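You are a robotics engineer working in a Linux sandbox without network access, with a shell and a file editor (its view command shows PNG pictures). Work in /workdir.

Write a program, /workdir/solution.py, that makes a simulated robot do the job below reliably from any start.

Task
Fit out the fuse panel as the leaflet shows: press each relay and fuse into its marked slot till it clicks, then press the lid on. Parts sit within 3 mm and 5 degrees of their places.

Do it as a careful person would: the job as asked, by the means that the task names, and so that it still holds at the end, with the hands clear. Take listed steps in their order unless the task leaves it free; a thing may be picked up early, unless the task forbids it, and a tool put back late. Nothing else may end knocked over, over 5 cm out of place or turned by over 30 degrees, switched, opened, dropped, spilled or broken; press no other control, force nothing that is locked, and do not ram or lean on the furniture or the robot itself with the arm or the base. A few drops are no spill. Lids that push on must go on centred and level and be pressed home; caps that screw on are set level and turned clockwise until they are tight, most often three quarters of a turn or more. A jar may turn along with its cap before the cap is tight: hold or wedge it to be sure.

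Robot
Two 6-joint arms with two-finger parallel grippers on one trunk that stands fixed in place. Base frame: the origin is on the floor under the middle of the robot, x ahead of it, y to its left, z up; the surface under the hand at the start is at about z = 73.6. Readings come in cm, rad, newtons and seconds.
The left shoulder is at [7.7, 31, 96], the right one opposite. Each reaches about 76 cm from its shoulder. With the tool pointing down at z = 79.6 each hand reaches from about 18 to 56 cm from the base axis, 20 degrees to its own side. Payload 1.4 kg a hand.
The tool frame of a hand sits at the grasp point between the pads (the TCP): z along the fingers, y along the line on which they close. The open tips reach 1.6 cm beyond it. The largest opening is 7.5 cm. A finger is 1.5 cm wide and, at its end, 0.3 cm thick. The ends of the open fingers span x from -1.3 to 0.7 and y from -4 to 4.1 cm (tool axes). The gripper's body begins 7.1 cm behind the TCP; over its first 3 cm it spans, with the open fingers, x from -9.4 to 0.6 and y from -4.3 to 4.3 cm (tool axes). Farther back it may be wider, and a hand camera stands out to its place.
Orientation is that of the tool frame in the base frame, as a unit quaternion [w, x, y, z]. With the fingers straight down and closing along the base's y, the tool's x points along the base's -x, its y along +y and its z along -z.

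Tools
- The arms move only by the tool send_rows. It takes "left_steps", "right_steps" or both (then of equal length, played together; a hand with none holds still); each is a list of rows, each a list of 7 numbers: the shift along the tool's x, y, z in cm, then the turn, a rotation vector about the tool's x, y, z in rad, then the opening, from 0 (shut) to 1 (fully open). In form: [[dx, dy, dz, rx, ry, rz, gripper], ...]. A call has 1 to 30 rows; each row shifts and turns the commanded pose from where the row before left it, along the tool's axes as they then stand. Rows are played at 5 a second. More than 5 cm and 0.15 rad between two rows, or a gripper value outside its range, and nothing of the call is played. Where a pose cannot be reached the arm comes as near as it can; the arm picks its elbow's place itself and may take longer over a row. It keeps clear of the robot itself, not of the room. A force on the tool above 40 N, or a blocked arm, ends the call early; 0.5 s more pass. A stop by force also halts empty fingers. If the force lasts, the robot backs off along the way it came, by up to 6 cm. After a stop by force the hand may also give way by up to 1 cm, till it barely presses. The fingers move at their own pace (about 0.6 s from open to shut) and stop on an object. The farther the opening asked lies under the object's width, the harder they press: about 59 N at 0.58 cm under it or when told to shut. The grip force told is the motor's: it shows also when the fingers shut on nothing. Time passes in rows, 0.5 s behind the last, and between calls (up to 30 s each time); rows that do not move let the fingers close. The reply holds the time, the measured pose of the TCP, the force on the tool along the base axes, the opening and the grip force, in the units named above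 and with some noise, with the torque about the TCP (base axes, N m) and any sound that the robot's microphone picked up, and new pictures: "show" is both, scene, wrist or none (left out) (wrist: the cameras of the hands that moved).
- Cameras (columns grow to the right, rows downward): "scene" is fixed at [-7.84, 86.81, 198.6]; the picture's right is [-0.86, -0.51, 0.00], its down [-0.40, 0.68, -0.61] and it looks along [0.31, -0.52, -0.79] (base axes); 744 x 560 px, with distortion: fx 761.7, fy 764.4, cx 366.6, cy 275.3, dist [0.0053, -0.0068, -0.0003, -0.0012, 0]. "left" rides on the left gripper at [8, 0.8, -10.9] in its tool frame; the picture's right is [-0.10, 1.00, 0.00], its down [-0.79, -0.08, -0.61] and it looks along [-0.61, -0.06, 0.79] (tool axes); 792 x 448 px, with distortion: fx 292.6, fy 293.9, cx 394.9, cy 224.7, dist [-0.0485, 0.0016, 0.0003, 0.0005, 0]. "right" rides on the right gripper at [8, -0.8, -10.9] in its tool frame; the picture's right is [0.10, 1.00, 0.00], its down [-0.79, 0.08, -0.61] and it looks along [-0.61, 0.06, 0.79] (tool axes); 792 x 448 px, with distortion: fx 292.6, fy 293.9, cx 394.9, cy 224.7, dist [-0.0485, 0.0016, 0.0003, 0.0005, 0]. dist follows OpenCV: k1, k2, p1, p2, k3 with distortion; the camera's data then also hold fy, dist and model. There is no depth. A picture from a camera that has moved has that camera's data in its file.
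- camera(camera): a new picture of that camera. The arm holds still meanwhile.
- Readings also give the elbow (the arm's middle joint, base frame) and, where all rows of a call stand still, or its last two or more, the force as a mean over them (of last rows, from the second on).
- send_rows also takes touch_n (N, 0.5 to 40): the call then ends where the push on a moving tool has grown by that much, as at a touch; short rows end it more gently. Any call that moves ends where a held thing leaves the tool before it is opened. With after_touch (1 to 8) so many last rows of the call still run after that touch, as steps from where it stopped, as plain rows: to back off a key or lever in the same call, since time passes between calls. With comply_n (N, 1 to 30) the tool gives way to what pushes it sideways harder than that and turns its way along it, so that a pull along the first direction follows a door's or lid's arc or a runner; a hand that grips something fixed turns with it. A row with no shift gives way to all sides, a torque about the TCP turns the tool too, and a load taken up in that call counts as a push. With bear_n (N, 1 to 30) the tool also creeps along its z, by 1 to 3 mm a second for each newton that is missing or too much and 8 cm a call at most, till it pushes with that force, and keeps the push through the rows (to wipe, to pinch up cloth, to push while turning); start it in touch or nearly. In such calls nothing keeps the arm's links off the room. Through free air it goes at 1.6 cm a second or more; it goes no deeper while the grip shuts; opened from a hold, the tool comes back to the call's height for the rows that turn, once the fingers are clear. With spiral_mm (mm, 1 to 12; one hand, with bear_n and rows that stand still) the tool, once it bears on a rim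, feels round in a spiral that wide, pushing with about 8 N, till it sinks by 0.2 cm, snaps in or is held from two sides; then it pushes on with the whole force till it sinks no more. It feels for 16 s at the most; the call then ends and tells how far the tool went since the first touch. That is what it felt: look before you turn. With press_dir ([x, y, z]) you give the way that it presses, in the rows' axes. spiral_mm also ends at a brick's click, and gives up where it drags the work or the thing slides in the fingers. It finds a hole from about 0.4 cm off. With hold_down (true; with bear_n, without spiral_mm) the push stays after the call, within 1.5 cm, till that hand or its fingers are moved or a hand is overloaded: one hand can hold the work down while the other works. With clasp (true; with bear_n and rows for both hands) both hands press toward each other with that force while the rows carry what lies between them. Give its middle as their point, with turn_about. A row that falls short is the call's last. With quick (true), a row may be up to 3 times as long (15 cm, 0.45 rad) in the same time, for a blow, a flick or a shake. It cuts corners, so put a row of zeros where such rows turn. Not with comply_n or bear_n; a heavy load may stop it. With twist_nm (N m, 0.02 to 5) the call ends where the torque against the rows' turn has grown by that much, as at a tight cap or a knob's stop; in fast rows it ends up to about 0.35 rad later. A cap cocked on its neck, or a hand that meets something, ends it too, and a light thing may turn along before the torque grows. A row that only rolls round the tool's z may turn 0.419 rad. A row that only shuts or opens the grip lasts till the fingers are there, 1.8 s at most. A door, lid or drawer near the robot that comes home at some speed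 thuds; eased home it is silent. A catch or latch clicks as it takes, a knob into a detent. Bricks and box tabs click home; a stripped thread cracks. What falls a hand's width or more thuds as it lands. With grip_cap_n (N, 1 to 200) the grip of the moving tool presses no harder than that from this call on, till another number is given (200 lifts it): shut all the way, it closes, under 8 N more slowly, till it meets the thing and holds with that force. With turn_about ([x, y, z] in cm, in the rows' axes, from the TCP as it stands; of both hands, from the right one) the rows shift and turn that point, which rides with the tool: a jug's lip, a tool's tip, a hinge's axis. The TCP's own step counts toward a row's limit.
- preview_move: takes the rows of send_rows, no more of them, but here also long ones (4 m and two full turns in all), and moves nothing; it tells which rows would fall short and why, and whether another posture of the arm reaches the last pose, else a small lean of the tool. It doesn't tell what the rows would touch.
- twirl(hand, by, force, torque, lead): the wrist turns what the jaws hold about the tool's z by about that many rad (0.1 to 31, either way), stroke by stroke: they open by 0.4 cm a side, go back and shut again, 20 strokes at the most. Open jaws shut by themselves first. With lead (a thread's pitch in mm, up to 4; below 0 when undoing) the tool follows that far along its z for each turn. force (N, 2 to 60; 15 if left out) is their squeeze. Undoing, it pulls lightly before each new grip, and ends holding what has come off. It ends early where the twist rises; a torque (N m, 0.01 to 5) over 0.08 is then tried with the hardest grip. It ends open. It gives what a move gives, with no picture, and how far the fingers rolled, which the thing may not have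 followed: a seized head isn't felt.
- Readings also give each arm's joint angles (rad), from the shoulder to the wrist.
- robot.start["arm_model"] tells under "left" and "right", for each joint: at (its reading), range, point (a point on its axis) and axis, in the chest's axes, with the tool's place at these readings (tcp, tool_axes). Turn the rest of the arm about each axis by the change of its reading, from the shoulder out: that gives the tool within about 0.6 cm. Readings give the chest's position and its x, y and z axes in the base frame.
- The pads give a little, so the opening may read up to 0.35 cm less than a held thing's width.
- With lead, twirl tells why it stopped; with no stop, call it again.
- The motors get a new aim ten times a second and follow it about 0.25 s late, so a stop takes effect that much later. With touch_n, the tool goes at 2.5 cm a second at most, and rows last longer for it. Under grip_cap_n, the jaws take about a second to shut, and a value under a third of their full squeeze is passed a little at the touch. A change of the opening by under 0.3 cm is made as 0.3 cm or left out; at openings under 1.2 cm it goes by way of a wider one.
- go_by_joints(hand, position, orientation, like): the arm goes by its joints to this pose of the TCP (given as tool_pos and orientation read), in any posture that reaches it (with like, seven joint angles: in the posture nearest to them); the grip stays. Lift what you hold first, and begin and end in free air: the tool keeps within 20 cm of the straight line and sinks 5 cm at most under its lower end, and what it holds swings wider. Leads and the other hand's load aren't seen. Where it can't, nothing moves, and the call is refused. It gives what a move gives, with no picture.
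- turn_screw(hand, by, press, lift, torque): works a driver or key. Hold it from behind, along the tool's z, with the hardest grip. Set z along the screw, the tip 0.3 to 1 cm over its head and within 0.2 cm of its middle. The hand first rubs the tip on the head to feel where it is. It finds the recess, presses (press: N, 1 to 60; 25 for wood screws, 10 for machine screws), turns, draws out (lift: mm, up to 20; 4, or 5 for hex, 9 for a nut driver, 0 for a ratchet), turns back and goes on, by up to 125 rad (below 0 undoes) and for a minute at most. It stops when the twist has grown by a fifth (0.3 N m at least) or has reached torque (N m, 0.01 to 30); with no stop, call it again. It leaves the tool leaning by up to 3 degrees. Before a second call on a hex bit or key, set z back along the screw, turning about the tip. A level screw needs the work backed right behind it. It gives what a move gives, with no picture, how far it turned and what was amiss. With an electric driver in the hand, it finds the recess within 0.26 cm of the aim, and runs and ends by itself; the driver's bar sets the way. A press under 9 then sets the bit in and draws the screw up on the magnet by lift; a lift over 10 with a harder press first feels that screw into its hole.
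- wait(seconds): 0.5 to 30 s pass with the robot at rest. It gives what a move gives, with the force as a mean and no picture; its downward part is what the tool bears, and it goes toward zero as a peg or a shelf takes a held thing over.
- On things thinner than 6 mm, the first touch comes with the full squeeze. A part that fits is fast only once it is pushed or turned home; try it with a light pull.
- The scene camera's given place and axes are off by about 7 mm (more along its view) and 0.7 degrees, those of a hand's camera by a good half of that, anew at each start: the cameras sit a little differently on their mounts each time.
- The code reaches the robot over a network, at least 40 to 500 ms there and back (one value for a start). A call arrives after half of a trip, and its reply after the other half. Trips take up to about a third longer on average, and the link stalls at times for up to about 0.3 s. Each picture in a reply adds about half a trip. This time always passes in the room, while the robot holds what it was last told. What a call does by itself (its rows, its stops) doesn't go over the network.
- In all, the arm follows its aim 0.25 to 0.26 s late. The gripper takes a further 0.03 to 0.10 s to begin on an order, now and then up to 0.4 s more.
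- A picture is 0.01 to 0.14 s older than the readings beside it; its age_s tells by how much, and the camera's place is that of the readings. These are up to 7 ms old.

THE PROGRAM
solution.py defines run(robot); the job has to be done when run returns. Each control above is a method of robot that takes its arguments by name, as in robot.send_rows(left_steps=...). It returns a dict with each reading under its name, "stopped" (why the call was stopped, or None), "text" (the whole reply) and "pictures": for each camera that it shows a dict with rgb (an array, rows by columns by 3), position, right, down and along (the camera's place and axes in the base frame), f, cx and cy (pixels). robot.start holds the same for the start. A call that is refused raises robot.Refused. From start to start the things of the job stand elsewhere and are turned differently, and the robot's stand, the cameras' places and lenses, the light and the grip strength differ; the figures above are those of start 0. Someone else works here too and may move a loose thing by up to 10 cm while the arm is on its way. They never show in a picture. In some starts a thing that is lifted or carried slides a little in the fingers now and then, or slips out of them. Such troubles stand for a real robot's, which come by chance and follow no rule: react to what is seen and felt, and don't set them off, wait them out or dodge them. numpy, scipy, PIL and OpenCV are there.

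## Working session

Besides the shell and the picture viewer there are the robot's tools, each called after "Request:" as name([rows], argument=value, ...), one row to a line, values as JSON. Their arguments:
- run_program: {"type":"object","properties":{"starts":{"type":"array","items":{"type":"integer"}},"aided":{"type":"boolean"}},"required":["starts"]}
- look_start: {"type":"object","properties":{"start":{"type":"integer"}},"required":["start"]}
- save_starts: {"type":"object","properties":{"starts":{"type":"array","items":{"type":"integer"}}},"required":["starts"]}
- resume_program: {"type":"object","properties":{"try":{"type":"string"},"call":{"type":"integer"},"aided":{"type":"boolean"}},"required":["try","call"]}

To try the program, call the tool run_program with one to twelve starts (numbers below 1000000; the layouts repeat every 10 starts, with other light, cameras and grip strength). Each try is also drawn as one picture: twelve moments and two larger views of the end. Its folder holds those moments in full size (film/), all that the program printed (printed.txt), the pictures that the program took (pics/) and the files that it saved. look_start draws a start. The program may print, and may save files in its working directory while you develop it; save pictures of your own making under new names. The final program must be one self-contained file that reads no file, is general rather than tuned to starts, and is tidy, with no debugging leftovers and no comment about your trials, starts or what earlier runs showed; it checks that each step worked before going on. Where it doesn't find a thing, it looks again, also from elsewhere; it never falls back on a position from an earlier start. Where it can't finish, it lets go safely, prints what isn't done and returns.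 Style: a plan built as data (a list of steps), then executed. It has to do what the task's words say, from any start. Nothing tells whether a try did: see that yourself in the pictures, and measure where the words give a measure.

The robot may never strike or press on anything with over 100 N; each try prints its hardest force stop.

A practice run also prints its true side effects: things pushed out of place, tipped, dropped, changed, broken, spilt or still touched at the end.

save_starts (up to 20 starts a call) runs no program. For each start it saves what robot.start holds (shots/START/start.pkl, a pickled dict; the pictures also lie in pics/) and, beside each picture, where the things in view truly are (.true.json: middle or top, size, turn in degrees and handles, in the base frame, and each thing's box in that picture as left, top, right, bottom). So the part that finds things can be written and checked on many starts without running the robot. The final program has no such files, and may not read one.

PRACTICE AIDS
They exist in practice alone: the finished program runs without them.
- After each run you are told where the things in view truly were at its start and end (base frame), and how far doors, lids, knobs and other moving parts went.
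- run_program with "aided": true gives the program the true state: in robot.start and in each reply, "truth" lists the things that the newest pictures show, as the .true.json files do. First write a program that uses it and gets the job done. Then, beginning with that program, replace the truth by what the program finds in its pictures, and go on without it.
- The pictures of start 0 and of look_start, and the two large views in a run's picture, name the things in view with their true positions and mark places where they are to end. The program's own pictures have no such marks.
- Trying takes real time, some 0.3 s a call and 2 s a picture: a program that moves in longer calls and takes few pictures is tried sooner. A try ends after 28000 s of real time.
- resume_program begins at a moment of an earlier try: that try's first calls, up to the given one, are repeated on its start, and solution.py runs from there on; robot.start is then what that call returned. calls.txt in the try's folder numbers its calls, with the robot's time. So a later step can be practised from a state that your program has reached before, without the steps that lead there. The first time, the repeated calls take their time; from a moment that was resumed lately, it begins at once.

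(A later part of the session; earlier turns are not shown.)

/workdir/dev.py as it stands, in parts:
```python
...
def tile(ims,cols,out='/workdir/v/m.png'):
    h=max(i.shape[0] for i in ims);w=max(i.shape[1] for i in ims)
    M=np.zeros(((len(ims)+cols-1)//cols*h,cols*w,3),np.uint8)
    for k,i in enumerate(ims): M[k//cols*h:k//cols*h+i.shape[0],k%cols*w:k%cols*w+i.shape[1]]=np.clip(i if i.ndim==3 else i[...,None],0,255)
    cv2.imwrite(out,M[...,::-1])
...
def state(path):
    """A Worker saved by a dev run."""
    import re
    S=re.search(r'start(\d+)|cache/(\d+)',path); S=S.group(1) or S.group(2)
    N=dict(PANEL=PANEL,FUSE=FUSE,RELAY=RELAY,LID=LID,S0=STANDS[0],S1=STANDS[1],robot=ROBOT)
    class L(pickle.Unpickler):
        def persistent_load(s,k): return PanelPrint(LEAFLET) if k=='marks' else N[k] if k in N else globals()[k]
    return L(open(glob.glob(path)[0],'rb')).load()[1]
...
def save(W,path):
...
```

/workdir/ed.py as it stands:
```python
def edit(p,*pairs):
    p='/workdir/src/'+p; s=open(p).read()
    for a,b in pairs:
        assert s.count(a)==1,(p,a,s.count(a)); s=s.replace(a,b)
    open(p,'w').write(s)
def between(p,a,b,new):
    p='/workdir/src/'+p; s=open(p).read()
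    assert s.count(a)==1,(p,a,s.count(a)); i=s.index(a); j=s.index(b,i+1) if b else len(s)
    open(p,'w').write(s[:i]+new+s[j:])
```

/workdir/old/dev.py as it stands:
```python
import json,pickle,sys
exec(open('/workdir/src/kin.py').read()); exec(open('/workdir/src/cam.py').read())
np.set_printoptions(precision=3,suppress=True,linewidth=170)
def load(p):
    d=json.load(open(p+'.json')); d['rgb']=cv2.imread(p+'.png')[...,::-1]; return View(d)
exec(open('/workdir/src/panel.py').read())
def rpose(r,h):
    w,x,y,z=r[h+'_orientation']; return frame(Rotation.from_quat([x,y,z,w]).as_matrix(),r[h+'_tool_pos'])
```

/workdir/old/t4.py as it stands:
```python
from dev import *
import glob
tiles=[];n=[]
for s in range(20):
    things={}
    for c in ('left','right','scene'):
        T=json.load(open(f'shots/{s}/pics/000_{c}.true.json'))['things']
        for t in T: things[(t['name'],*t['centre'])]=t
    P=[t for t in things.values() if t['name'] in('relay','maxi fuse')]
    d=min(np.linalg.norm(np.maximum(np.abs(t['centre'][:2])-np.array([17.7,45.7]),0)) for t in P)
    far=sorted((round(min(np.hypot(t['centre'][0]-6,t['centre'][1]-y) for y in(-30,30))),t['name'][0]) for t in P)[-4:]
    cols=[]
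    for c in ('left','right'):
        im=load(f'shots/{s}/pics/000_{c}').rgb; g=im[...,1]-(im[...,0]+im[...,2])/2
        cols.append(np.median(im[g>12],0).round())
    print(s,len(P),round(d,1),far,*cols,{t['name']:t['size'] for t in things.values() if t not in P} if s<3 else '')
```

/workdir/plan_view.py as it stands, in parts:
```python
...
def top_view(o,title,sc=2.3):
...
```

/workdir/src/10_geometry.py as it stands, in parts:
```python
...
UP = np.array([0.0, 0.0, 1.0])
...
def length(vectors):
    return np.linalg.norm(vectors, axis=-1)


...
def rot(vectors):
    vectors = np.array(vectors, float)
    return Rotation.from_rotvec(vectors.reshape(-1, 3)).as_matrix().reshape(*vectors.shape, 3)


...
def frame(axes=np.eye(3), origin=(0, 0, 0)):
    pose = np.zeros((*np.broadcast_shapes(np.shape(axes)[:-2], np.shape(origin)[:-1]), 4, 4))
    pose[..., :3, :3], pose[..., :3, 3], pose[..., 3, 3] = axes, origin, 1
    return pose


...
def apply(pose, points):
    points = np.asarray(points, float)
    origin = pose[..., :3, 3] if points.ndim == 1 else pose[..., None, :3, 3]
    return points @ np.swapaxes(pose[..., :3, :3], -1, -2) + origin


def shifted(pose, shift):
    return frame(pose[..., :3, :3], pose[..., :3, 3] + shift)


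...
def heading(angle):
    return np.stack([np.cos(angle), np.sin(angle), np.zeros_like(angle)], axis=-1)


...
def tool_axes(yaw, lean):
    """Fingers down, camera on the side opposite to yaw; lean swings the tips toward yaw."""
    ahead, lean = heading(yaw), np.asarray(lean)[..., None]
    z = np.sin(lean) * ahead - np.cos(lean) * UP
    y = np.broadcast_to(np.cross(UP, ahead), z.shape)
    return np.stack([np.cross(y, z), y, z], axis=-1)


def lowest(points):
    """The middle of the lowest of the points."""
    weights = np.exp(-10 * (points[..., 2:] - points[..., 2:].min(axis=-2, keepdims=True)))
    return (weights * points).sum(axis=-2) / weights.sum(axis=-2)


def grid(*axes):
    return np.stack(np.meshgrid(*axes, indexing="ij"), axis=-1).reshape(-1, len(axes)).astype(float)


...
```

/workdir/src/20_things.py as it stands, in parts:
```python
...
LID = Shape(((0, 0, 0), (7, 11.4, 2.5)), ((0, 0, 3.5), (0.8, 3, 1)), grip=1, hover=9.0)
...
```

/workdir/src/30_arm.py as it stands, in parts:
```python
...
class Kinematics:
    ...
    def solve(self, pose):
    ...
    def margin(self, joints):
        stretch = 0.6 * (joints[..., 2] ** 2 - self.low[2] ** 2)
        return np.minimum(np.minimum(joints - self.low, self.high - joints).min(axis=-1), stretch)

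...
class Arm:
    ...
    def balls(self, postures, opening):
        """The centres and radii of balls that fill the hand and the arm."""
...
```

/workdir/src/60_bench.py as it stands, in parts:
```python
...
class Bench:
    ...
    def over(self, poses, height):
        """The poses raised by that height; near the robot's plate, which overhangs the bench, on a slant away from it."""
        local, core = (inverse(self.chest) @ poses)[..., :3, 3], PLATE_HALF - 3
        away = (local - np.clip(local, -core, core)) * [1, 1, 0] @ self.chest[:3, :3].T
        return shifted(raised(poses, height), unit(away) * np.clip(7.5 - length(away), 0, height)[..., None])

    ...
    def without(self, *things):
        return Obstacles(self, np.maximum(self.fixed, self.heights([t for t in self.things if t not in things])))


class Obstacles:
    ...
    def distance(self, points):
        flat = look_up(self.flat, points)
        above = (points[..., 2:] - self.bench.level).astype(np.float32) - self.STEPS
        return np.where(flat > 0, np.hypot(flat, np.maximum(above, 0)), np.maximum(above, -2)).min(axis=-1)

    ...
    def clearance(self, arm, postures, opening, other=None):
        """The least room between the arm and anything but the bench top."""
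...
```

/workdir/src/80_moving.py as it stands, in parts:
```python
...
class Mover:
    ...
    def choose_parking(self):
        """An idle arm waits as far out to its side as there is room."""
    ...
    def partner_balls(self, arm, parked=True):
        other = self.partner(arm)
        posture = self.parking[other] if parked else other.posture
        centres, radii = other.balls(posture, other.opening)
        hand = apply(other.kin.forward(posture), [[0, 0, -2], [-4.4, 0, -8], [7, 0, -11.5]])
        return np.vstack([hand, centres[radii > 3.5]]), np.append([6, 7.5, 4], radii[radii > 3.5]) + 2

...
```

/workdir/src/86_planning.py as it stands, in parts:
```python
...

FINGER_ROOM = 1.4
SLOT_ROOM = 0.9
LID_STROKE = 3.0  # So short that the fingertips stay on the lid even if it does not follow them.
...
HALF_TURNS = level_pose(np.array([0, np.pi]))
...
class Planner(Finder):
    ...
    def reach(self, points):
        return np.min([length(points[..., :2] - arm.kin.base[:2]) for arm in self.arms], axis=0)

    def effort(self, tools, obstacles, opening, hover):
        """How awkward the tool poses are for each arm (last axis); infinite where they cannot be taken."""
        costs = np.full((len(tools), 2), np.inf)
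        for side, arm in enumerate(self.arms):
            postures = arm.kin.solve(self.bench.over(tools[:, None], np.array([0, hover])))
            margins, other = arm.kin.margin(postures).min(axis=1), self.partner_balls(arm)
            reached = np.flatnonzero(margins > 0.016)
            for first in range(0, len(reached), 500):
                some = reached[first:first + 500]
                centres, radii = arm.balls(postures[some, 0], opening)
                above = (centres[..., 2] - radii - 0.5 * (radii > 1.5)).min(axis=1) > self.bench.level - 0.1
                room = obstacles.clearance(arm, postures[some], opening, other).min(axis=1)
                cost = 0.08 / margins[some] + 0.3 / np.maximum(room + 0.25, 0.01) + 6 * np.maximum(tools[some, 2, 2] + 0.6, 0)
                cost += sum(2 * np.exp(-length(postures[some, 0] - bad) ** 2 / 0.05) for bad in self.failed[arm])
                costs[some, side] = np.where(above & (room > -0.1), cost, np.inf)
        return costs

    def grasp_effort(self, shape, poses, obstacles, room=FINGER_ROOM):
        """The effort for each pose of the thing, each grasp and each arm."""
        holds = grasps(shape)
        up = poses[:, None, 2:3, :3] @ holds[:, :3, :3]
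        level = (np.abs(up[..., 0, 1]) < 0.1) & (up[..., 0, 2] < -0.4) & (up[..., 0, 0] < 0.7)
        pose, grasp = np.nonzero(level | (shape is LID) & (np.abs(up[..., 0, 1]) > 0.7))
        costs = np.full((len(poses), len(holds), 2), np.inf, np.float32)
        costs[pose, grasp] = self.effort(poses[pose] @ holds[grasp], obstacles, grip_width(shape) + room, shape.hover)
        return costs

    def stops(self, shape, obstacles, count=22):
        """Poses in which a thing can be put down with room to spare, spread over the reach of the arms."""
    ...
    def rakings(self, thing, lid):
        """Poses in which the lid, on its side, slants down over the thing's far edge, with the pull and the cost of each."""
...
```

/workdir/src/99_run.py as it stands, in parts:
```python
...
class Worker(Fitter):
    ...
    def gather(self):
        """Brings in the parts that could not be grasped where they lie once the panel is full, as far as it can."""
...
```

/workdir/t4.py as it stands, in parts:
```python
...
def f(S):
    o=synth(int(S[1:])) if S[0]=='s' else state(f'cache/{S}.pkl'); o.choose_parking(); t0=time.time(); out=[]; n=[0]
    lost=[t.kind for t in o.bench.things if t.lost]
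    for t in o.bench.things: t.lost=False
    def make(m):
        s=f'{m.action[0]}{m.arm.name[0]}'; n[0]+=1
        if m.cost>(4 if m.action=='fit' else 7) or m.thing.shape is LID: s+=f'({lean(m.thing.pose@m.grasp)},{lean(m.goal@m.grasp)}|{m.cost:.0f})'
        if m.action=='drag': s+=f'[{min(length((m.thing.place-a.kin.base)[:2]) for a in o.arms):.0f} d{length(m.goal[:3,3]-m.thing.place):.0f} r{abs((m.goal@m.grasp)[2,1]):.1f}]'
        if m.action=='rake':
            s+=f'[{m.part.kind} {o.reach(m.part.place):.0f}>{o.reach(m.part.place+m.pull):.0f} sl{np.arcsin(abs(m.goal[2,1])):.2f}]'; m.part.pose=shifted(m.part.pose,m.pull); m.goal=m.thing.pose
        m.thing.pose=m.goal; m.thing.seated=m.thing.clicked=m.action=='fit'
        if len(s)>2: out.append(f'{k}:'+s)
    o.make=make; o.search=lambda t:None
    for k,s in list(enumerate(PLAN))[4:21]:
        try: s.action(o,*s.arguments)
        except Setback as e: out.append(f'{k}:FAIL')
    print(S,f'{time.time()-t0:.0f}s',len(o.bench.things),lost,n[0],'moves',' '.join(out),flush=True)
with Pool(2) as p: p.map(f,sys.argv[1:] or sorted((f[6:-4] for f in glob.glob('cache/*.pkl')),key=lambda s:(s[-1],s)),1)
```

```bash
cd /workdir && cp -r src old/src_ctx10 && cat > /tmp/a.py <<'EOF'
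from ed import *
between('86_planning.py','    def effort(self','    def grasp_effort(', '''    def effort(self, tools, obstacles, opening, hover):
        """How awkward the tool poses are for each arm (last axis); infinite where they cannot be taken."""
        costs = np.full((len(tools), 2), np.inf)
        for (side, arm), first in product(enumerate(self.arms), range(0, len(tools), BATCH)):
            postures = arm.kin.solve(self.bench.over(tools[first:first + BATCH, None], np.array([0, hover])))
            margins = arm.kin.margin(postures).min(axis=1)
            reached = np.flatnonzero(margins > 0.016)
            if len(reached):
                postures, margins, reached = postures[reached], margins[reached], first + reached
                centres, radii = arm.balls(postures[:, 0], opening)
                above = (centres[..., 2] - radii - 0.5 * (radii > 1.5)).min(axis=1) > self.bench.level - 0.1
                room = obstacles.clearance(arm, postures, opening, self.partner_balls(arm)).min(axis=1)
                cost = 0.08 / margins + 0.3 / np.maximum(room + 0.25, 0.01) + 6 * np.maximum(tools[reached, 2, 2] + 0.6, 0)
                cost += sum(2 * np.exp(-length(postures[:, 0] - bad) ** 2 / 0.05) for bad in self.failed[arm])
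                costs[reached, side] = np.where(above & (room > -0.1), cost, np.inf)
        return costs

''')
edit('86_planning.py',('FINGER_ROOM = 1.4\n','BATCH = 700\nFINGER_ROOM = 1.4\n'))
EOF
python3 - < /tmp/a.py; cat ed.py; sed -n 1,140p src/30_arm.py
```

```text
def edit(p,*pairs):
    p='/workdir/src/'+p; s=open(p).read()
    for a,b in pairs:
        assert s.count(a)==1,(p,a,s.count(a)); s=s.replace(a,b)
    open(p,'w').write(s)
def between(p,a,b,new):
    p='/workdir/src/'+p; s=open(p).read()
    assert s.count(a)==1,(p,a,s.count(a)); i=s.index(a); j=s.index(b,i+1) if b else len(s)
    open(p,'w').write(s[:i]+new+s[j:])
# ---------------------------------------------------------------- the arms

FULL_OPENING = 7.5
FINGERTIP = np.array([0, 0, 1.6])
JOINT_GAINS = np.array([80.0, 80, 80, 10, 10, 10])
JOINT_SLACK = np.array([3, 8, 6, 6, 4, 6]) * 1e-3
JOINT_FLEX = np.array([0.7, 0.7, 0.7, 4, 3, 3]) * 1e-3
JOINT_PLAY = 0.0022
# An arm's errors, in sixes: joint offsets, camera mount, joint flex, joint play, shoulder mount.
USUAL_ERRORS = np.array([*[0] * 12, *JOINT_FLEX, *JOINT_PLAY * np.array([1, 0, 0, 1, 1, 0.5]), 0, 0, 0, 0, -0.017, 0])
ERROR_SPREAD = np.append(np.repeat([0.035, 0.4, 0.006, 0.001, 0.002, 0.001], [6, 3, 3, 3, 3, 6]),
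                         [0.1, 0.2, 0.1, 0.004, 0.008, 0.001])


class Kinematics:
    """Joints: swing, shoulder, elbow, pitch, bend, roll."""

    def __init__(self, model, chest):
        self.used = [i for i, axis in enumerate(model["axis"]) if length(axis) > 0.5]
        points = apply(chest, np.array(model["point"])[self.used])
        axes = unit(np.array(model["axis"])[self.used] @ chest[:3, :3].T)
        self.home = chest @ frame(rot(rotvec(np.transpose(model["tool_axes"]))), model["tcp"])
        self.base = np.append(points[0, :2], points[1, 2])
        wrist = points[5] + axes[5] * ((points[4] - points[5]) @ axes[5])
        self.root = frame(origin=self.base)
        self.links = length(np.diff([self.base, *points[1:4], wrist], axis=0))
        self.wrist = apply(inverse(self.home), wrist)
        self.rest = self.solve(self.home)
        self.signs = np.sign((self.chain(self.rest)[2] * axes).sum(axis=1))
        self.at = np.array(model["at"])
        self.low, self.high = np.sort([self.from_readings(end) for end in np.transpose(model["range"])], axis=0)
        self.low[2] = 0.15

    def from_readings(self, readings):
        return self.rest + (readings - self.at)[self.used] * self.signs

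    def solve(self, pose):
        offset, upper, fore, neck = self.links
        pose = inverse(self.root) @ pose
        wrist = apply(pose, self.wrist)
        swing = np.arctan2(wrist[..., 1], wrist[..., 0])
        c, s = np.cos(swing)[..., None], np.sin(swing)[..., None]
        out, side = c * pose[..., 0, :3] + s * pose[..., 1, :3], c * pose[..., 1, :3] - s * pose[..., 0, :3]
        pitch = np.arctan2(out[..., 2], pose[..., 2, 2]) % (2 * np.pi)
        ahead = length(wrist[..., :2]) - offset - neck * np.sin(pitch)
        above = wrist[..., 2] - neck * np.cos(pitch)
        span = np.hypot(ahead, above)
        elbow = np.arccos(np.clip((span ** 2 - upper ** 2 - fore ** 2) / (2 * upper * fore), -1, 1))
        shoulder = np.arctan2(ahead, above) - np.arctan2(fore * np.sin(elbow), upper + fore * np.cos(elbow))
        bend, roll = np.arcsin(np.clip(side[..., 2], -1, 1)), np.arctan2(side[..., 0], side[..., 1])
        return np.stack([swing, shoulder, elbow, pitch - shoulder - elbow, bend, roll], -1)

    def chain(self, joints):
        """The tool pose, and a point on each joint's axis with that axis."""
        up, base = self.root[:3, 2], self.root[:3, 3]
        out, side = (heading(joints[..., 0] + turn) @ self.root[:3, :3].T for turn in (0, np.pi / 2))
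        points = [base + 0 * out, base + self.links[0] * out]
        for link in (1, 2, 3):
            pitch = joints[..., 1:link + 1].sum(axis=-1, keepdims=True)
            along = np.sin(pitch) * out + np.cos(pitch) * up
            points.append(points[-1] + self.links[link] * along)
        bend, roll = joints[..., 4:5], joints[..., 5:6]
        x = np.cross(side, along)
        y, z = np.cos(bend) * side - np.sin(bend) * along, np.cos(bend) * along + np.sin(bend) * side
        axes = np.stack([np.cos(roll) * x + np.sin(roll) * y, np.cos(roll) * y - np.sin(roll) * x, z], -1)
        return (frame(axes, points[-1] - axes @ self.wrist), np.stack(points + points[-1:], -2),
                np.stack([up + 0 * out, side, side, side, -x, z], -2))

    def forward(self, joints):
        return self.chain(joints)[0]

    def margin(self, joints):
        stretch = 0.6 * (joints[..., 2] ** 2 - self.low[2] ** 2)
        return np.minimum(np.minimum(joints - self.low, self.high - joints).min(axis=-1), stretch)

    def within(self, joints, margin):
        return np.clip(joints, self.low + margin, self.high - margin)

    def jacobian(self, joints, point=(0, 0, 0)):
        tool, points, axes = self.chain(joints)
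        return np.cross(axes, apply(tool, point) - points).T

    def gravity(self, joints):
        """The rough torque of the arm's weight about each joint."""
        tool, points, axes = self.chain(joints)
        middles = (points[..., 1:, :] + points[..., :-1, :]) / 2
        centres = np.concatenate([middles, apply(tool, [[-4.6, 0, -9]])], axis=-2)
        weights = np.triu(np.ones(6)) * [0, 0.118, 0.098, 0.044, 0.039, 0.059]
        levers = weights @ centres - weights.sum(axis=1)[:, None] * points
        return (np.cross(UP, levers) * axes).sum(axis=-1)


def finger_outline(opening, side):
    inner = np.array([[0.7, 0, 1.6], [-0.8, 0, 1.6], [0.6, 0, -6.5], [-9.4, 0, -5.3]])
    outer = inner + np.outer([0.3, 0.3, 2.6, 0.6], [0, 1, 0])
    return (np.vstack([inner, outer]) + [0, opening / 2, 0]) * [1, side, 1]


def hand_balls(opening):
    """Balls (x, y, z, radius) that fill the hand; those far from the tips include some room to spare."""
    finger = np.array([[0.45, 0.1, 1.35, 0.2], [-0.55, 0.1, 1.35, 0.2], [0.4, 0.25, 0, 0.3], [-2, 0.2, 0, 0.25],
                       [0.2, 0.5, -1.8, 0.55], [-2, 0.5, -1.8, 0.5], [-4.2, 0.45, -1.9, 0.45],
                       [-0.1, 1, -4, 1], [-3.4, 0.9, -4, 0.95], [-6.3, 0.8, -4.1, 0.85],
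                       [-0.4, 1.6, -6.4, 1.6], [-4.4, 1.3, -6.2, 1.3], [-8.4, 1, -6.1, 1.1]])
    finger[:, 1] += opening / 2
    body = [[x, y, -8.5, 1.9] for x in (-7.6, -4.4, -1.2) for y in (-3, 0, 3)]
    return np.vstack([finger, finger * [1, -1, 1, 1], body,
                      grid([-8.6], [-3.6, 3.6], [-7.6], [1.3]), [[-4.4, 0, -12.5, 3.6], [4, 0, -11.5, 1.5], [8.6, 0, -11.7, 2.3]]])


class Arm:
    """Moves one arm by its joints, and knows how its readings differ from the truth."""

    def __init__(self, robot, name, chest):
        start = robot.start
        self.robot, self.name = robot, name
        self.nominal = Kinematics(start["arm_model"][name], chest)
        self.nominal_mount = inverse(self.nominal.home) @ camera_pose(start["pictures"][name])
        self.adopt(USUAL_ERRORS)
        self.joints = self.command = self.nominal.rest
        self.trail, self.clicked, self.adrift = np.zeros(6), False, False
        self.take(start)
        self.opening = min(self.width, FULL_OPENING)
        self.load = self.hold = self.imprint = None

    def adopt(self, errors):
        self.errors = errors
        self.mount = nudge(self.nominal_mount, errors[6:12])
        self.kin = copy(self.nominal)
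        self.kin.root = nudge(self.nominal.root, errors[24:])
        self.kin.low, self.kin.high = self.nominal.low + errors[:6], self.nominal.high + errors[:6]
        self.kin.low[2] = max(self.kin.low[2], self.nominal.low[2])

    def take(self, reply):
        joints = self.nominal.from_readings(reply[f"{self.name}_joint angles"])
        miss = reply[f"{self.name}_tool_pos"] - self.nominal.forward(joints)[:3, 3]
        joints = joints + np.linalg.pinv(self.nominal.jacobian(joints)) @ miss
        self.trail = np.clip(self.trail + (joints - self.joints) / JOINT_PLAY, -1, 1)
        self.joints, self.reply = joints, reply
        self.width = reply[f"{self.name}_width"]
```

```bash
cd /workdir && cat plan_view.py synth.py | head -70; cat dev.py
```

```text
from dev import *
def top_view(o,title,sc=2.3):
    im=np.zeros((*MAP_SIZE[::-1],3),np.uint8); b=o.bench
    im[b.top]=(40,70,50); im[b.bare]=(70,120,85); im[b.fixed==TALL]=(90,40,90); im[b.fixed==WALL]=(25,25,40)
    fill_hull(im,cells(apply(b.chest,CORNERS*PLATE_HALF)),(110,110,130))
    for t in b.things:
        for k,box in enumerate(apply(t.pose,t.shape.corners)): fill_hull(im,cells(box),(255,255,255) if k and t.kind!='panel' else COLOURS.get(t.kind,(200,200,200) if t.kind=='stand' else (0,0,0)))
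    for a in o.arms:
        for r in (3,60,75): cv2.circle(im,tuple(cells(a.kin.base).astype(int).tolist()),int(r/CELL),(255,255,0),1)
    im=np.ascontiguousarray(im[20:-20,100:600].transpose(1,0,2)[::-1,::-1]); im=cv2.resize(im,None,fx=sc*CELL,fy=sc*CELL,interpolation=cv2.INTER_AREA)
    cv2.putText(im,title,(3,14),0,.5,(255,255,0)); return im
if __name__=='__main__': tile([top_view(stocked(f'011_start{s}',Planner),s,3) for s in sys.argv[1:]],2)
"""synthetic Worker states for saved shots, by moving a cached state of the same layout"""
from dev import *
REF={0:0,1:11,2:2,3:3,4:14,5:5,6:16,7:7,8:18,9:9}
def parts(n):
    T={}
    for f in glob.glob(f'/workdir/shots/{n}/pics/*.true.json'):
        for t in json.load(open(f))['things']:
            if t['name'] in('relay','maxi fuse','fuse panel lid'): T[(t['name'],*t['centre'])]=t
    P=np.array([true_pose(t)[0] for t in T.values()]); return P[:,0]+1j*P[:,1],min(t['foot_top_z'][0] for t in T.values())
def placement(n,W):
    p,level=parts(n); Q=np.array([t.place for t in W.bench.things[3:]]); c=Q[:,0]+1j*Q[:,1]; best=(9e9,)
    for i,j in product(range(len(c)),repeat=2):
        for k,l in ((0,-1),(1,-2),(3,-3)):
            if i!=j and abs(abs(c[i]-c[j])-abs(p[k]-p[l]))<.6:
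                a=(p[k]-p[l])/(c[i]-c[j]); a/=abs(a); b=p[k]-a*c[i]; e=np.minimum(np.abs((a*c+b)[:,None]-p).min(0),2).mean()
                if e<best[0]: best=e,a,b
    e,a,b=best; assert e<.7,(n,e); return level_pose(np.angle(a),[b.real,b.imag,level-W.bench.level])
def synth(n):
    R=state(f'cache/{REF[n%10]}.pkl'); M=placement(n,R); W=Worker(shot(n)); b=W.bench
    b.things=R.bench.things; W.panel=R.panel; b.level=R.bench.level+M[2,3]
    for t in b.things: t.pose=M@t.pose; t.lost=False
    rect=lambda x,y:fill_hull(blank_map(),cells(apply(W.panel.pose,grid(x,y,[0]))),1)>0
    b.top=rect([-40,48],[-64,64]); A=np.column_stack([M[:2,:2],cells(apply(M,[*MAP_ORIGIN,0]))])
    tall=(cv2.warpAffine((R.bench.fixed==TALL).astype(np.uint8),A,MAP_SIZE)>0)&rect([17,48],[-35,35]); b.bare=b.top&~tall
    room=fill_hull(blank_map(),np.vstack([np.argwhere(b.top)[:,::-1],cells(b.robot_outline)]),1)>0
    b.inland=distance_to((fill_hull(blank_map(),cells(apply(b.chest,CORNERS*PLATE_HALF)),1)>0)|~b.top)
    b.fixed=np.where(room,tall*TALL,WALL).astype(np.float32); W.choose_parking(); W.views=[]; return W
if __name__=='__main__':
    for L in range(10):
        R=state(f'cache/{REF[L]}.pkl'); C=[]
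        for n in range(L,100,10):
            M=placement(n,R); P=M@R.panel.pose; v=np.array([*P[:2,3],np.degrees(rotvec(P)[2])])
            far=sorted(round(min(length(apply(M,t.place)[:2]-[6,y]) for y in(30,-30))) for t in R.bench.things if t.small)[-3:]
            for c in C:
                if length(c[0]-v)<3: c[1].append(n); break
            else: C.append((v,[n],far))
        print(' | '.join(f"{c[1][0]}x{len(c[1])} {c[0].round().astype(int)} {c[2]}" for c in C))
import os
os.environ['OMP_NUM_THREADS']=os.environ['OPENBLAS_NUM_THREADS']='1'
import json,pickle,sys,glob,time
for f in sorted(glob.glob('/workdir/src/[0-9]*.py')): exec(compile(open(f).read(),f,'exec'))
np.set_printoptions(precision=2,suppress=True,linewidth=200)
def picture(p):
    d=json.load(open(p+'.json')); d['rgb']=cv2.imread(p+'.png')[...,::-1]; return d
class Fake:
    def __init__(s,start): s.start=start
def shot(n): return Fake(pickle.load(open(f'/workdir/shots/{n}/start.pkl','rb')))
def tile(ims,cols,out='/workdir/v/m.png'):
    h=max(i.shape[0] for i in ims);w=max(i.shape[1] for i in ims)
    M=np.zeros(((len(ims)+cols-1)//cols*h,cols*w,3),np.uint8)
    for k,i in enumerate(ims): M[k//cols*h:k//cols*h+i.shape[0],k%cols*w:k%cols*w+i.shape[1]]=np.clip(i if i.ndim==3 else i[...,None],0,255)
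    cv2.imwrite(out,M[...,::-1])
def load(run, cls=None):
    """Rebuilds the observer and all views of a run."""
    d=pickle.load(open(f'/workdir/runs/{run}/log.pkl','rb'))
    o=(cls or Observer)(Fake(d['start'])); o.d=d; o.run=run
    fs=sorted((f for f in glob.glob(f'/workdir/runs/{run}/pics/*.png') if 'scene' not in f),key=lambda f:(int(f.split('/')[-1].split('_')[0]),f))
    k=-1;last=None
    for rec in d['views']:
        if (rec['call'],rec['arm'])!=last:
            k+=1;last=rec['call'],rec['arm']
            pos=(d['calls'][rec['call']-1][1] if rec['call'] else d['start'])[rec['arm']+'_tool_pos']
            def ok(f):
                j=json.load(open(f[:-4]+'.json')); return rec['arm'] in f and length((camera_pose(j)@inverse(o.arms[rec['arm']=='right'].nominal_mount))[:3,3]-pos)<.1
            while k<len(fs) and not ok(fs[k]): k+=1
        rec['file']=fs[k][:-4] if k<len(fs) else None
    return o
def view(o,rec,own=True):
    a=o.arms[rec['arm']=='right']; a.trail=rec['trail']; a.width=rec['width']
    if own and len(rec['errors'])==len(USUAL_ERRORS): a.adopt(rec['errors'])
    v=View(picture(rec['file']),a); v.call=rec['call']; v.rec=rec
    return v
def truth(o,upto=None):
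    T={}
    for r in [o.d['start']]+[c[1] for c in o.d['calls'][:upto]]:
        for t in r.get('truth',[]): T[(t['name'],*t['centre'])]=t
    return list(T.values())
def calibrated(run,cls=None):
    G,E=pickle.load(open('/workdir/v/calib.pkl','rb'))[run]
    o=load(run,cls)
    for a,e in zip(o.arms,E): a.adopt(e)
    o.views=[view(o,r,False) for r in o.d['views']]
    o.panel=Thing('panel',PANEL,G); o.bench.things.append(o.panel); o.bench.level=G[2,3]-4; o.bench.chart(o.views)
    return o
def draw(v,things,im=None,sc=1):
    im=cv2.resize(v.rgb,None,fx=sc,fy=sc,interpolation=cv2.INTER_CUBIC) if im is None else im
    for t in things:
        for box in apply(t.pose,t.shape.corners):
            if apply(inverse(v.pose),box)[:,2].min()<2: continue
            p=(v.project(box)+.5)*sc-.5
            for i in range(8):
                for b in (1,2,4):
                    if not i&b: cv2.line(im,tuple((p[i]*16).astype(int).tolist()),tuple((p[i|b]*16).astype(int).tolist()),(255,0,255),1,cv2.LINE_AA,4)
    return im
def true_pose(t):
    y=np.radians(t['yaw']); c=np.array(t['centre'],float)
    if t['name']=='maxi fuse': y+=np.pi/2
    if t['name'] in('maxi fuse','relay'): c-=.6*heading(y)
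    return c,y
def stocked(run,cls=None):
    o=calibrated(run,cls); S=[PANEL,FUSE,RELAY,LID,*STANDS]
    o.bench.things=[o.panel]+[Thing(k,[s for s in S if np.allclose(s.half,b[0,1],atol=.15)][0],p) for k,b,p in pickle.load(open('/workdir/v/stock.pkl','rb'))[run][1:]]
    o.bench.chart(o.views); return o
def crop(v,t,size=160,cm=7,lines=True):
    c=v.project(t.place); r=cm/2*v.lens[0,0]/apply(inverse(v.pose),t.place)[2]; sc=size/2/r
    w=copy(v); A=np.array([[sc,0,size/2-sc*c[0]],[0,sc,size/2-sc*c[1]],[0,0,1]]); w.lens=A@v.lens; w.rgb=cv2.warpAffine(v.rgb,A[:2],(size,size),flags=cv2.INTER_CUBIC)
    return draw(w,[t] if lines else [])
def state(path):
    """A Worker saved by a dev run."""
    import re
    S=re.search(r'start(\d+)|cache/(\d+)',path); S=S.group(1) or S.group(2)
    N=dict(PANEL=PANEL,FUSE=FUSE,RELAY=RELAY,LID=LID,S0=STANDS[0],S1=STANDS[1],robot=ROBOT)
    class L(pickle.Unpickler):
        def persistent_load(s,k): return PanelPrint(LEAFLET) if k=='marks' else N[k] if k in N else globals()[k]
    return L(open(glob.glob(path)[0],'rb')).load()[1]
def surveyed(run):
    """The Worker after take_stock, with the survey's views."""
    W=state(f'runs/{run}/state4_*.pkl'); n=int(glob.glob(f'runs/{run}/state4_*.pkl')[0].split('_')[-1][:-4])
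    o=load(run); o.arms=W.arms; W.o=o
    W.views=[view(o,r,False) for r in o.d['views'] if r['call']<=n]
    return W
def save(W,path):
    N=dict(PANEL=PANEL,FUSE=FUSE,RELAY=RELAY,LID=LID,S0=STANDS[0],S1=STANDS[1],robot=W.robot)
    class Sv(pickle.Pickler):
        def persistent_id(s,o):
            if o is ROBOT: return 'robot'
            if isinstance(o,PanelPrint): return 'marks'
            if isinstance(o,Shape): return next((k for k,v in N.items() if v is o),None)
            if isinstance(o,type) and o.__module__==Arm.__module__: return o.__name__
    Sv(open(path,'wb')).dump((4,W))
ROBOT=Fake(None)
```

```bash
cd /workdir && cat > /tmp/a.py <<'EOF'
from plan_view import *
tile([top_view(state(f'cache/{s}.pkl'),str(s),3.2) for s in (1,57,80,12)],2)
EOF
python3 - < /tmp/a.py; grep -E "MOVE|SETBACK" runs/029_start80/log.txt | cut -c1-150 | tail -30
```

```text
[136 410s] MOVE drag 20 A right 13.2 lean 25 25 X [ 77.16 -39.98  75.28] [ 73.66 -33.92  75.28] rest 0
[146 434s] MOVE drag 20 A right 17.3 lean 35 35  [76.45 -5.74 75.28] [64.32  1.26 75.28] rest 0
[155 460s] MOVE drag 20 A left 6.9 lean 20 20 X [64.96  1.35 75.28] [51.44 -2.27 75.28] rest 0
[165 495s] SETBACK the 20 A is not where it was
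[171 517s] MOVE topple 20 A right 1.2 lean 14 14  [55.26 -1.52 76.28] [58.55 -0.68 76.28] rest 1
[180 552s] MOVE drag lid right 8.2 lean 20 20  [ 67.74 -73.96  77.33] [ 65.4  -73.96  77.33] rest 0
[183 566s] SETBACK the lid is not where it was
[188 581s] MOVE drag lid right 9.3 lean 25 25 X [ 70.52 -69.46  77.33] [ 68.27 -68.85  77.33] rest 0
[191 593s] SETBACK the lid is not where it was
[196 608s] MOVE drag lid right 9.1 lean 25 25 X [ 72.13 -67.31  77.33] [ 70.11 -66.14  77.33] rest 0
[198 614s] SETBACK the lid is not where it was
[203 629s] MOVE drag lid right 8.7 lean 25 25  [ 71.01 -75.2   77.33] [ 68.99 -74.03  77.33] rest 0
[205 637s] SETBACK the lid is not where it was
[210 651s] MOVE drag lid right 9.8 lean 29 29 X [ 70.64 -69.05  77.33] [ 68.31 -69.05  77.33] rest 0
[212 658s] SETBACK the lid is not where it was
[217 672s] MOVE drag lid right 8.8 lean 25 25  [ 70.83 -74.77  77.33] [ 68.81 -73.6   77.33] rest 0
[219 683s] SETBACK the lid is not where it was
[224 697s] MOVE drag lid right 9.1 lean 25 25  [ 71.3  -75.18  77.33] [ 69.28 -74.01  77.33] rest 0
[236 728s] MOVE drag lid right 7.1 lean 37 37 X [ 46.1  -85.89  77.33] [ 44.33 -84.13  77.33] rest 0
[238 735s] SETBACK the lid is not where it was
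[244 753s] MOVE drag lid right 8.4 lean 14 14 X [ 41.57 -88.74  77.33] [ 40.97 -86.48  77.33] rest 0
[254 785s] MOVE drag lid right 7.9 lean 11 11 X [ 40.75 -87.53  77.33] [ 39.58 -85.5   77.33] rest 0
[264 814s] MOVE drag lid right 7.3 lean 37 37  [ 39.5  -86.22  77.33] [ 38.33 -84.2   77.33] rest 0
[275 846s] MOVE carry lid right 8.2 lean 53 53  [ 38.75 -85.01  77.33] [ 16.   -82.    77.33] rest 0
[287 875s] MOVE rake lid right 4.5 lean 53 -37 X [ 16.12 -81.67  77.33] [ 82.39 -25.94  86.03] rest 0
[311 949s] MOVE drag 50 A right 15.7 lean 25 25  [ 77.54 -35.    75.28] [ 73.91 -48.52  75.28] rest 0
[322 976s] MOVE drag 50 A right 16.2 lean 25 25  [ 74.7  -47.95  75.28] [ 67.7  -60.08  75.28] rest 0
[332 998s] MOVE drag 50 A right 15.4 lean 25 25  [ 68.42 -59.89  75.28] [ 58.52 -69.79  75.28] rest 0
[341 1022s] MOVE drag 50 A right 15.3 lean 25 25 X [ 59.39 -69.76  75.28] [ 45.39 -69.76  75.28] rest 0
[350 1048s] MOVE drag 50 A right 7.0 lean 37 37 X [ 45.96 -69.78  75.28] [ 35.96 -69.78  75.28] rest 0
```

View /workdir/v/m.png

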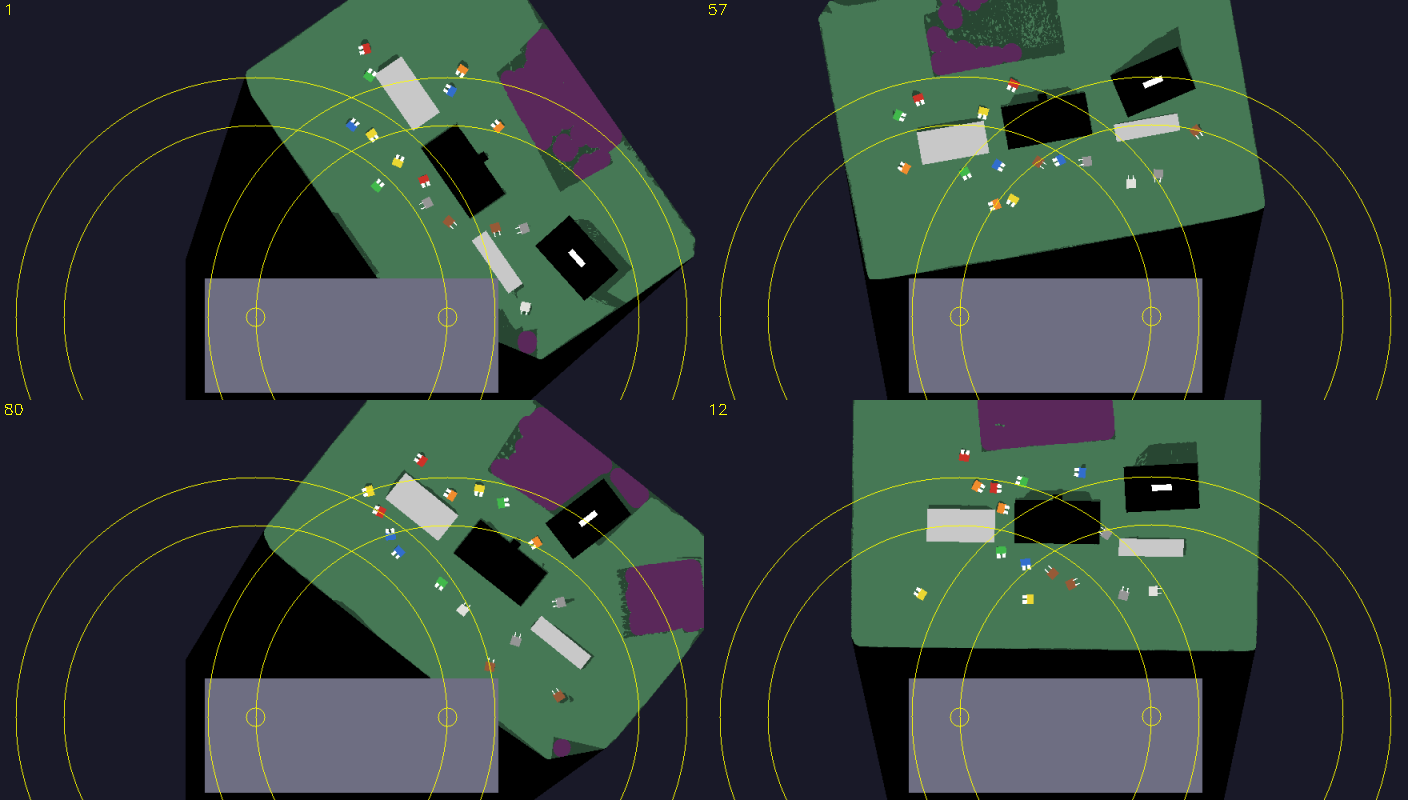

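```bash
cd /workdir && cat > /tmp/a.py <<'EOF'
from ed import *
between('86_planning.py','    def rakings(self',None,'''    def rakings(self, thing, lid):
        """Poses in which the lid, on its side, slants down over the thing's far edge, with the pull and the cost of each."""
        slides, after = self.slides(thing, thing.place, self.bench.without(thing), 0)
        straight = np.flatnonzero(np.isfinite(after) & (slides[-1, :, 0, 1] == 0) & (length(slides[-1, :, :3, 3]) > 2))
        slide, skew, slant, side, beyond, aside = grid(straight, [-0.2, 0, 0.2], [0.15, 0.3, 0.55], [-1, 1], [0.4, 1.4], [-1, 0, 1]).T
        pulls = slides[-1, slide.astype(int), :3, 3]
        costs = after[slide.astype(int)] + 0.3 * np.maximum(self.reach(thing.place + pulls), 66)
        costs += np.abs(skew) + 2 * np.abs(aside) + 2 * (slant < 0.2) - 3 * beyond
        yaw = np.arctan2(-pulls[:, 1], -pulls[:, 0]) + skew
        turned = frame(tool_axes(yaw, np.pi / 2 - slant) @ rot(np.outer(side * np.pi / 2, UP)) @ tool_axes(np.pi / 2, np.pi / 2).T)
        corners = apply(thing.pose, thing.shape.corners[0]) - thing.place
        edge = ((heading(yaw) @ corners.T).max(axis=1) + beyond)[:, None] * heading(yaw) + aside[:, None] * heading(yaw + np.pi / 2)
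        edge[:, 2] = corners[:, 2].max() - beyond * np.tan(slant)
        poses = shifted(turned, thing.place + edge - lowest(apply(turned, LID.corners[0])))
        ways, obstacles = shifted(poses, np.linspace(0, pulls, 6)), self.bench.without(thing, lid)
        flanks = LID.points[np.abs(LID.points[:, 0]) == LID.half[0]]
        clear = np.all([obstacles.distance(apply(way, flanks)).min(axis=-1) > 0.3 for way in ways], axis=0)
        efforts = sum(self.grasp_effort(LID, ways[end, clear], obstacles, 0) for end in (0, -1))
        return poses[clear], pulls[clear], costs[clear] + (efforts + self.taking_effort(lid)).min(axis=(1, 2), initial=np.inf)

    def taking_effort(self, lid):
        """How hard it is to get hold of the lid by each grasp and arm: where it lies, or after it is put down elsewhere."""
        obstacles = self.bench.without(lid)
        efforts = self.grasp_effort(LID, np.concatenate([lid.pose @ HALF_TURNS, self.stops(LID, obstacles)]), obstacles)
        efforts[2:] += 2
        return efforts.min(axis=0)
''')
EOF
python3 - < /tmp/a.py; /usr/bin/time -v python3 t4.py 1 57 12 8 2>&1 | grep -E "moves|Maximum res|Error|line"
```

```text
bash: line 611: /usr/bin/time: No such file or directory
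```

```bash
cd /workdir && sed -i "s/print(S,f'{time.time()-t0:.0f}s'/print(S,f'{time.time()-t0:.0f}s',__import__('resource').getrusage(0).ru_maxrss>>10,'MB'/" t4.py && python3 t4.py 1 57 12 8 2>&1 | tail
```

```text
1 47s 179 MB 19 ['MAIN'] 35 moves 4:dr[61 d14 r0.0] 4:dr(25,25|16)[70 d14 r0.7] 4:dr(17,17|10)[65 d14 r0.6] 4:rr(57,-33|3)[40 A 77>66 sl0.55] 4:dr(20,20|9)[66 d10 r0.7] 4:rr(61,-29|4)[30 A 79>69 sl0.55] 4:dl(25,25|7)[69 d14 r0.7] 4:rr(64,-26|10)[50 A 87>74 sl0.15] 4:dr(35,35|17)[74 d14 r0.8] 4:dr(37,37|7)[60 d10 r0.0] 20:fr(42,42|1)
57 101s 153 MB 19 ['50 A'] 40 moves 4:dl(20,20|8)[66 d14 r0.7] 4:dl(25,25|9)[69 d14 r0.7] 4:dr(25,25|16)[73 d3 r0.7] 4:dr(25,25|12)[73 d3 r0.7] 4:dr(20,20|12)[71 d2 r0.7] 4:cr(61,61|7) 4:dl(37,37|11)[54 d4 r0.0] 4:rl(53,-37|3)[50 A 75>69 sl0.55] 4:dl(25,25|18)[69 d1 r0.7] 6:cr(12,12|10) 6:cr(-37,53|8) 7:cr(48,-42|12) 7:cr(24,24|10) 7:cl(53,-37|8) 7:fl(-26,64|5) 8:cl(-37,53|9) 9:cr(47,47|10) 9:cr(-40,50|7) 15:dl(17,17|16)[64 d4 r0.6] 15:dl(37,37|15)[63 d14 r0.0] 15:FAIL 16:dl(37,37|16)[54 d5 r0.0] 16:FAIL 17:FAIL 18:FAIL 19:FAIL 20:fr(61,61|4)
12 86s 197 MB 19 ['30 A', '50 A'] 55 moves 4:dl(20,20|17)[66 d10 r0.7] 4:dl(37,37|11)[57 d1 r0.0] 4:dl(29,29|18)[72 d4 r0.8] 4:dl(20,20|17)[69 d14 r0.7] 4:dl(25,25|17)[68 d14 r0.7] 4:dl(25,25|9)[68 d14 r0.7] 4:dl(29,29|17)[72 d14 r0.8] 4:dl(25,25|17)[69 d10 r0.7] 4:dl(25,25|9)[68 d14 r0.7] 4:cr(61,61|9) 4:dl(37,37|9)[53 d4 r0.0] 4:rl(64,-26|4)[30 A 76>67 sl0.55] 4:dl(25,25|16)[67 d14 r0.7] 4:dl(25,25|16)[70 d14 r0.7] 4:dl(20,20|9)[68 d14 r0.7] 4:cl(34,34|6) 4:rr(61,-29|4)[60 A 79>67 sl0.55] 4:dr(20,20|17)[67 d14 r0.7] 4:dr(37,37|9)[63 d14 r0.0] 4:rl(57,-33|6)[50 A 81>68 sl0.30] 5:fl(53,53|4) 6:cr(42,42|10) 6:cr(-42,48|8) 7:cr(-37,53|8) 7:fr(-26,64|4) 8:cr(-40,50|7) 20:fl(61,61|4)
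8 95s 210 MB 19 ['MAIN'] 54 moves 4:cr(42,42|9) 4:dl(37,37|8)[62 d14 r0.0] 4:dl(25,25|10)[70 d10 r0.7] 4:cr(53,53|7) 4:rl(53,-37|3)[50 A 77>70 sl0.55] 4:dl(25,25|17)[70 d14 r0.7] 4:dl(20,20|8)[66 d14 r0.7] 4:rl(53,-37|6)[20 A 77>70 sl0.30] 4:dl(25,25|13)[70 d4 r0.7] 4:rl(53,-37|5)[60 A 81>71 sl0.30] 4:dl(25,25|17)[71 d10 r0.7] 4:dl(25,25|16)[69 d14 r0.7] 4:dl(37,37|8)[57 d14 r0.0] 4:rl(61,-29|6)[50 A 82>72 sl0.30] 4:dl(25,25|16)[72 d14 r0.7] 4:dl(25,25|16)[70 d14 r0.7] 4:dl(25,25|16)[68 d14 r0.7] 4:dl(37,37|9)[56 d7 r0.0] 5:cl(-37,53|7) 6:cl(-37,53|8) 6:fl(-26,64|4) 7:cr(47,47|11) 7:cl(48,-42|9) 7:fr(-26,64|5) 8:cr(26,26|9) 8:cr(-42,48|7) 20:fr(61,61|5)
```

```bash
cd /workdir && cat > /tmp/a.py <<'EOF'
from plan_view import *
o=state('cache/57.pkl'); o.choose_parking()
for t in o.bench.things: t.lost=False
ims=[]
def make(m):
    print(m.action,m.thing.kind,m.arm.name,round(m.cost,1),m.thing.place,m.goal[:3,3],m.pull)
    if m.action=='rake': m.part.pose=shifted(m.part.pose,m.pull); m.goal=m.thing.pose
    m.thing.pose=m.goal; m.thing.seated=m.thing.clicked=m.action=='fit'
o.make=make; o.search=lambda t:None
o.gather(); save(o,'/tmp/start57_g.pkl')
tile([top_view(o,'57',6)[100:600,150:1100]],1)
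EOF
python3 - < /tmp/a.py
```

```text
drag 30 A left 8.5 [68.91 49.27 75.3 ] [55.38 52.89 75.3 ] None
drag 50 A left 8.7 [74.23 42.87 75.3 ] [62.1  49.87 75.3 ] None
drag lid right 16.4 [ 79.25 -30.45  77.35] [ 78.5  -27.63  77.35] None
drag lid right 12.2 [ 78.5  -27.63  77.35] [ 77.18 -25.36  77.35] None
drag lid right 12.2 [ 77.18 -25.36  77.35] [ 75.93 -23.19  77.35] None
carry lid right 7.4 [ 75.93 -23.19  77.35] [40.   -2.   77.35] None
drag PUMP left 10.5 [54.29  5.44 76.25] [51.11  8.62 76.25] None
rake lid left 3.1 [40.   -2.   77.35] [76.38 15.33 86.82] [-4.95  4.95  0.  ]
drag 50 A left 18.0 [73.71 18.   75.3 ] [73.   18.71 75.3 ] NoneTraceback (most recent call last):
  File "<stdin>", line 10, in <module>
  File "/workdir/dev.py", line 93, in save
    Sv(open(path,'wb')).dump((4,W))
    ~~~~~~~~~~~~~~~~~~~~~~~~^^^^^^^
_pickle.PicklingError: Can't pickle <function <lambda> at 0x7fb9bd293880>: attribute lookup <lambda> on __main__ failed
```

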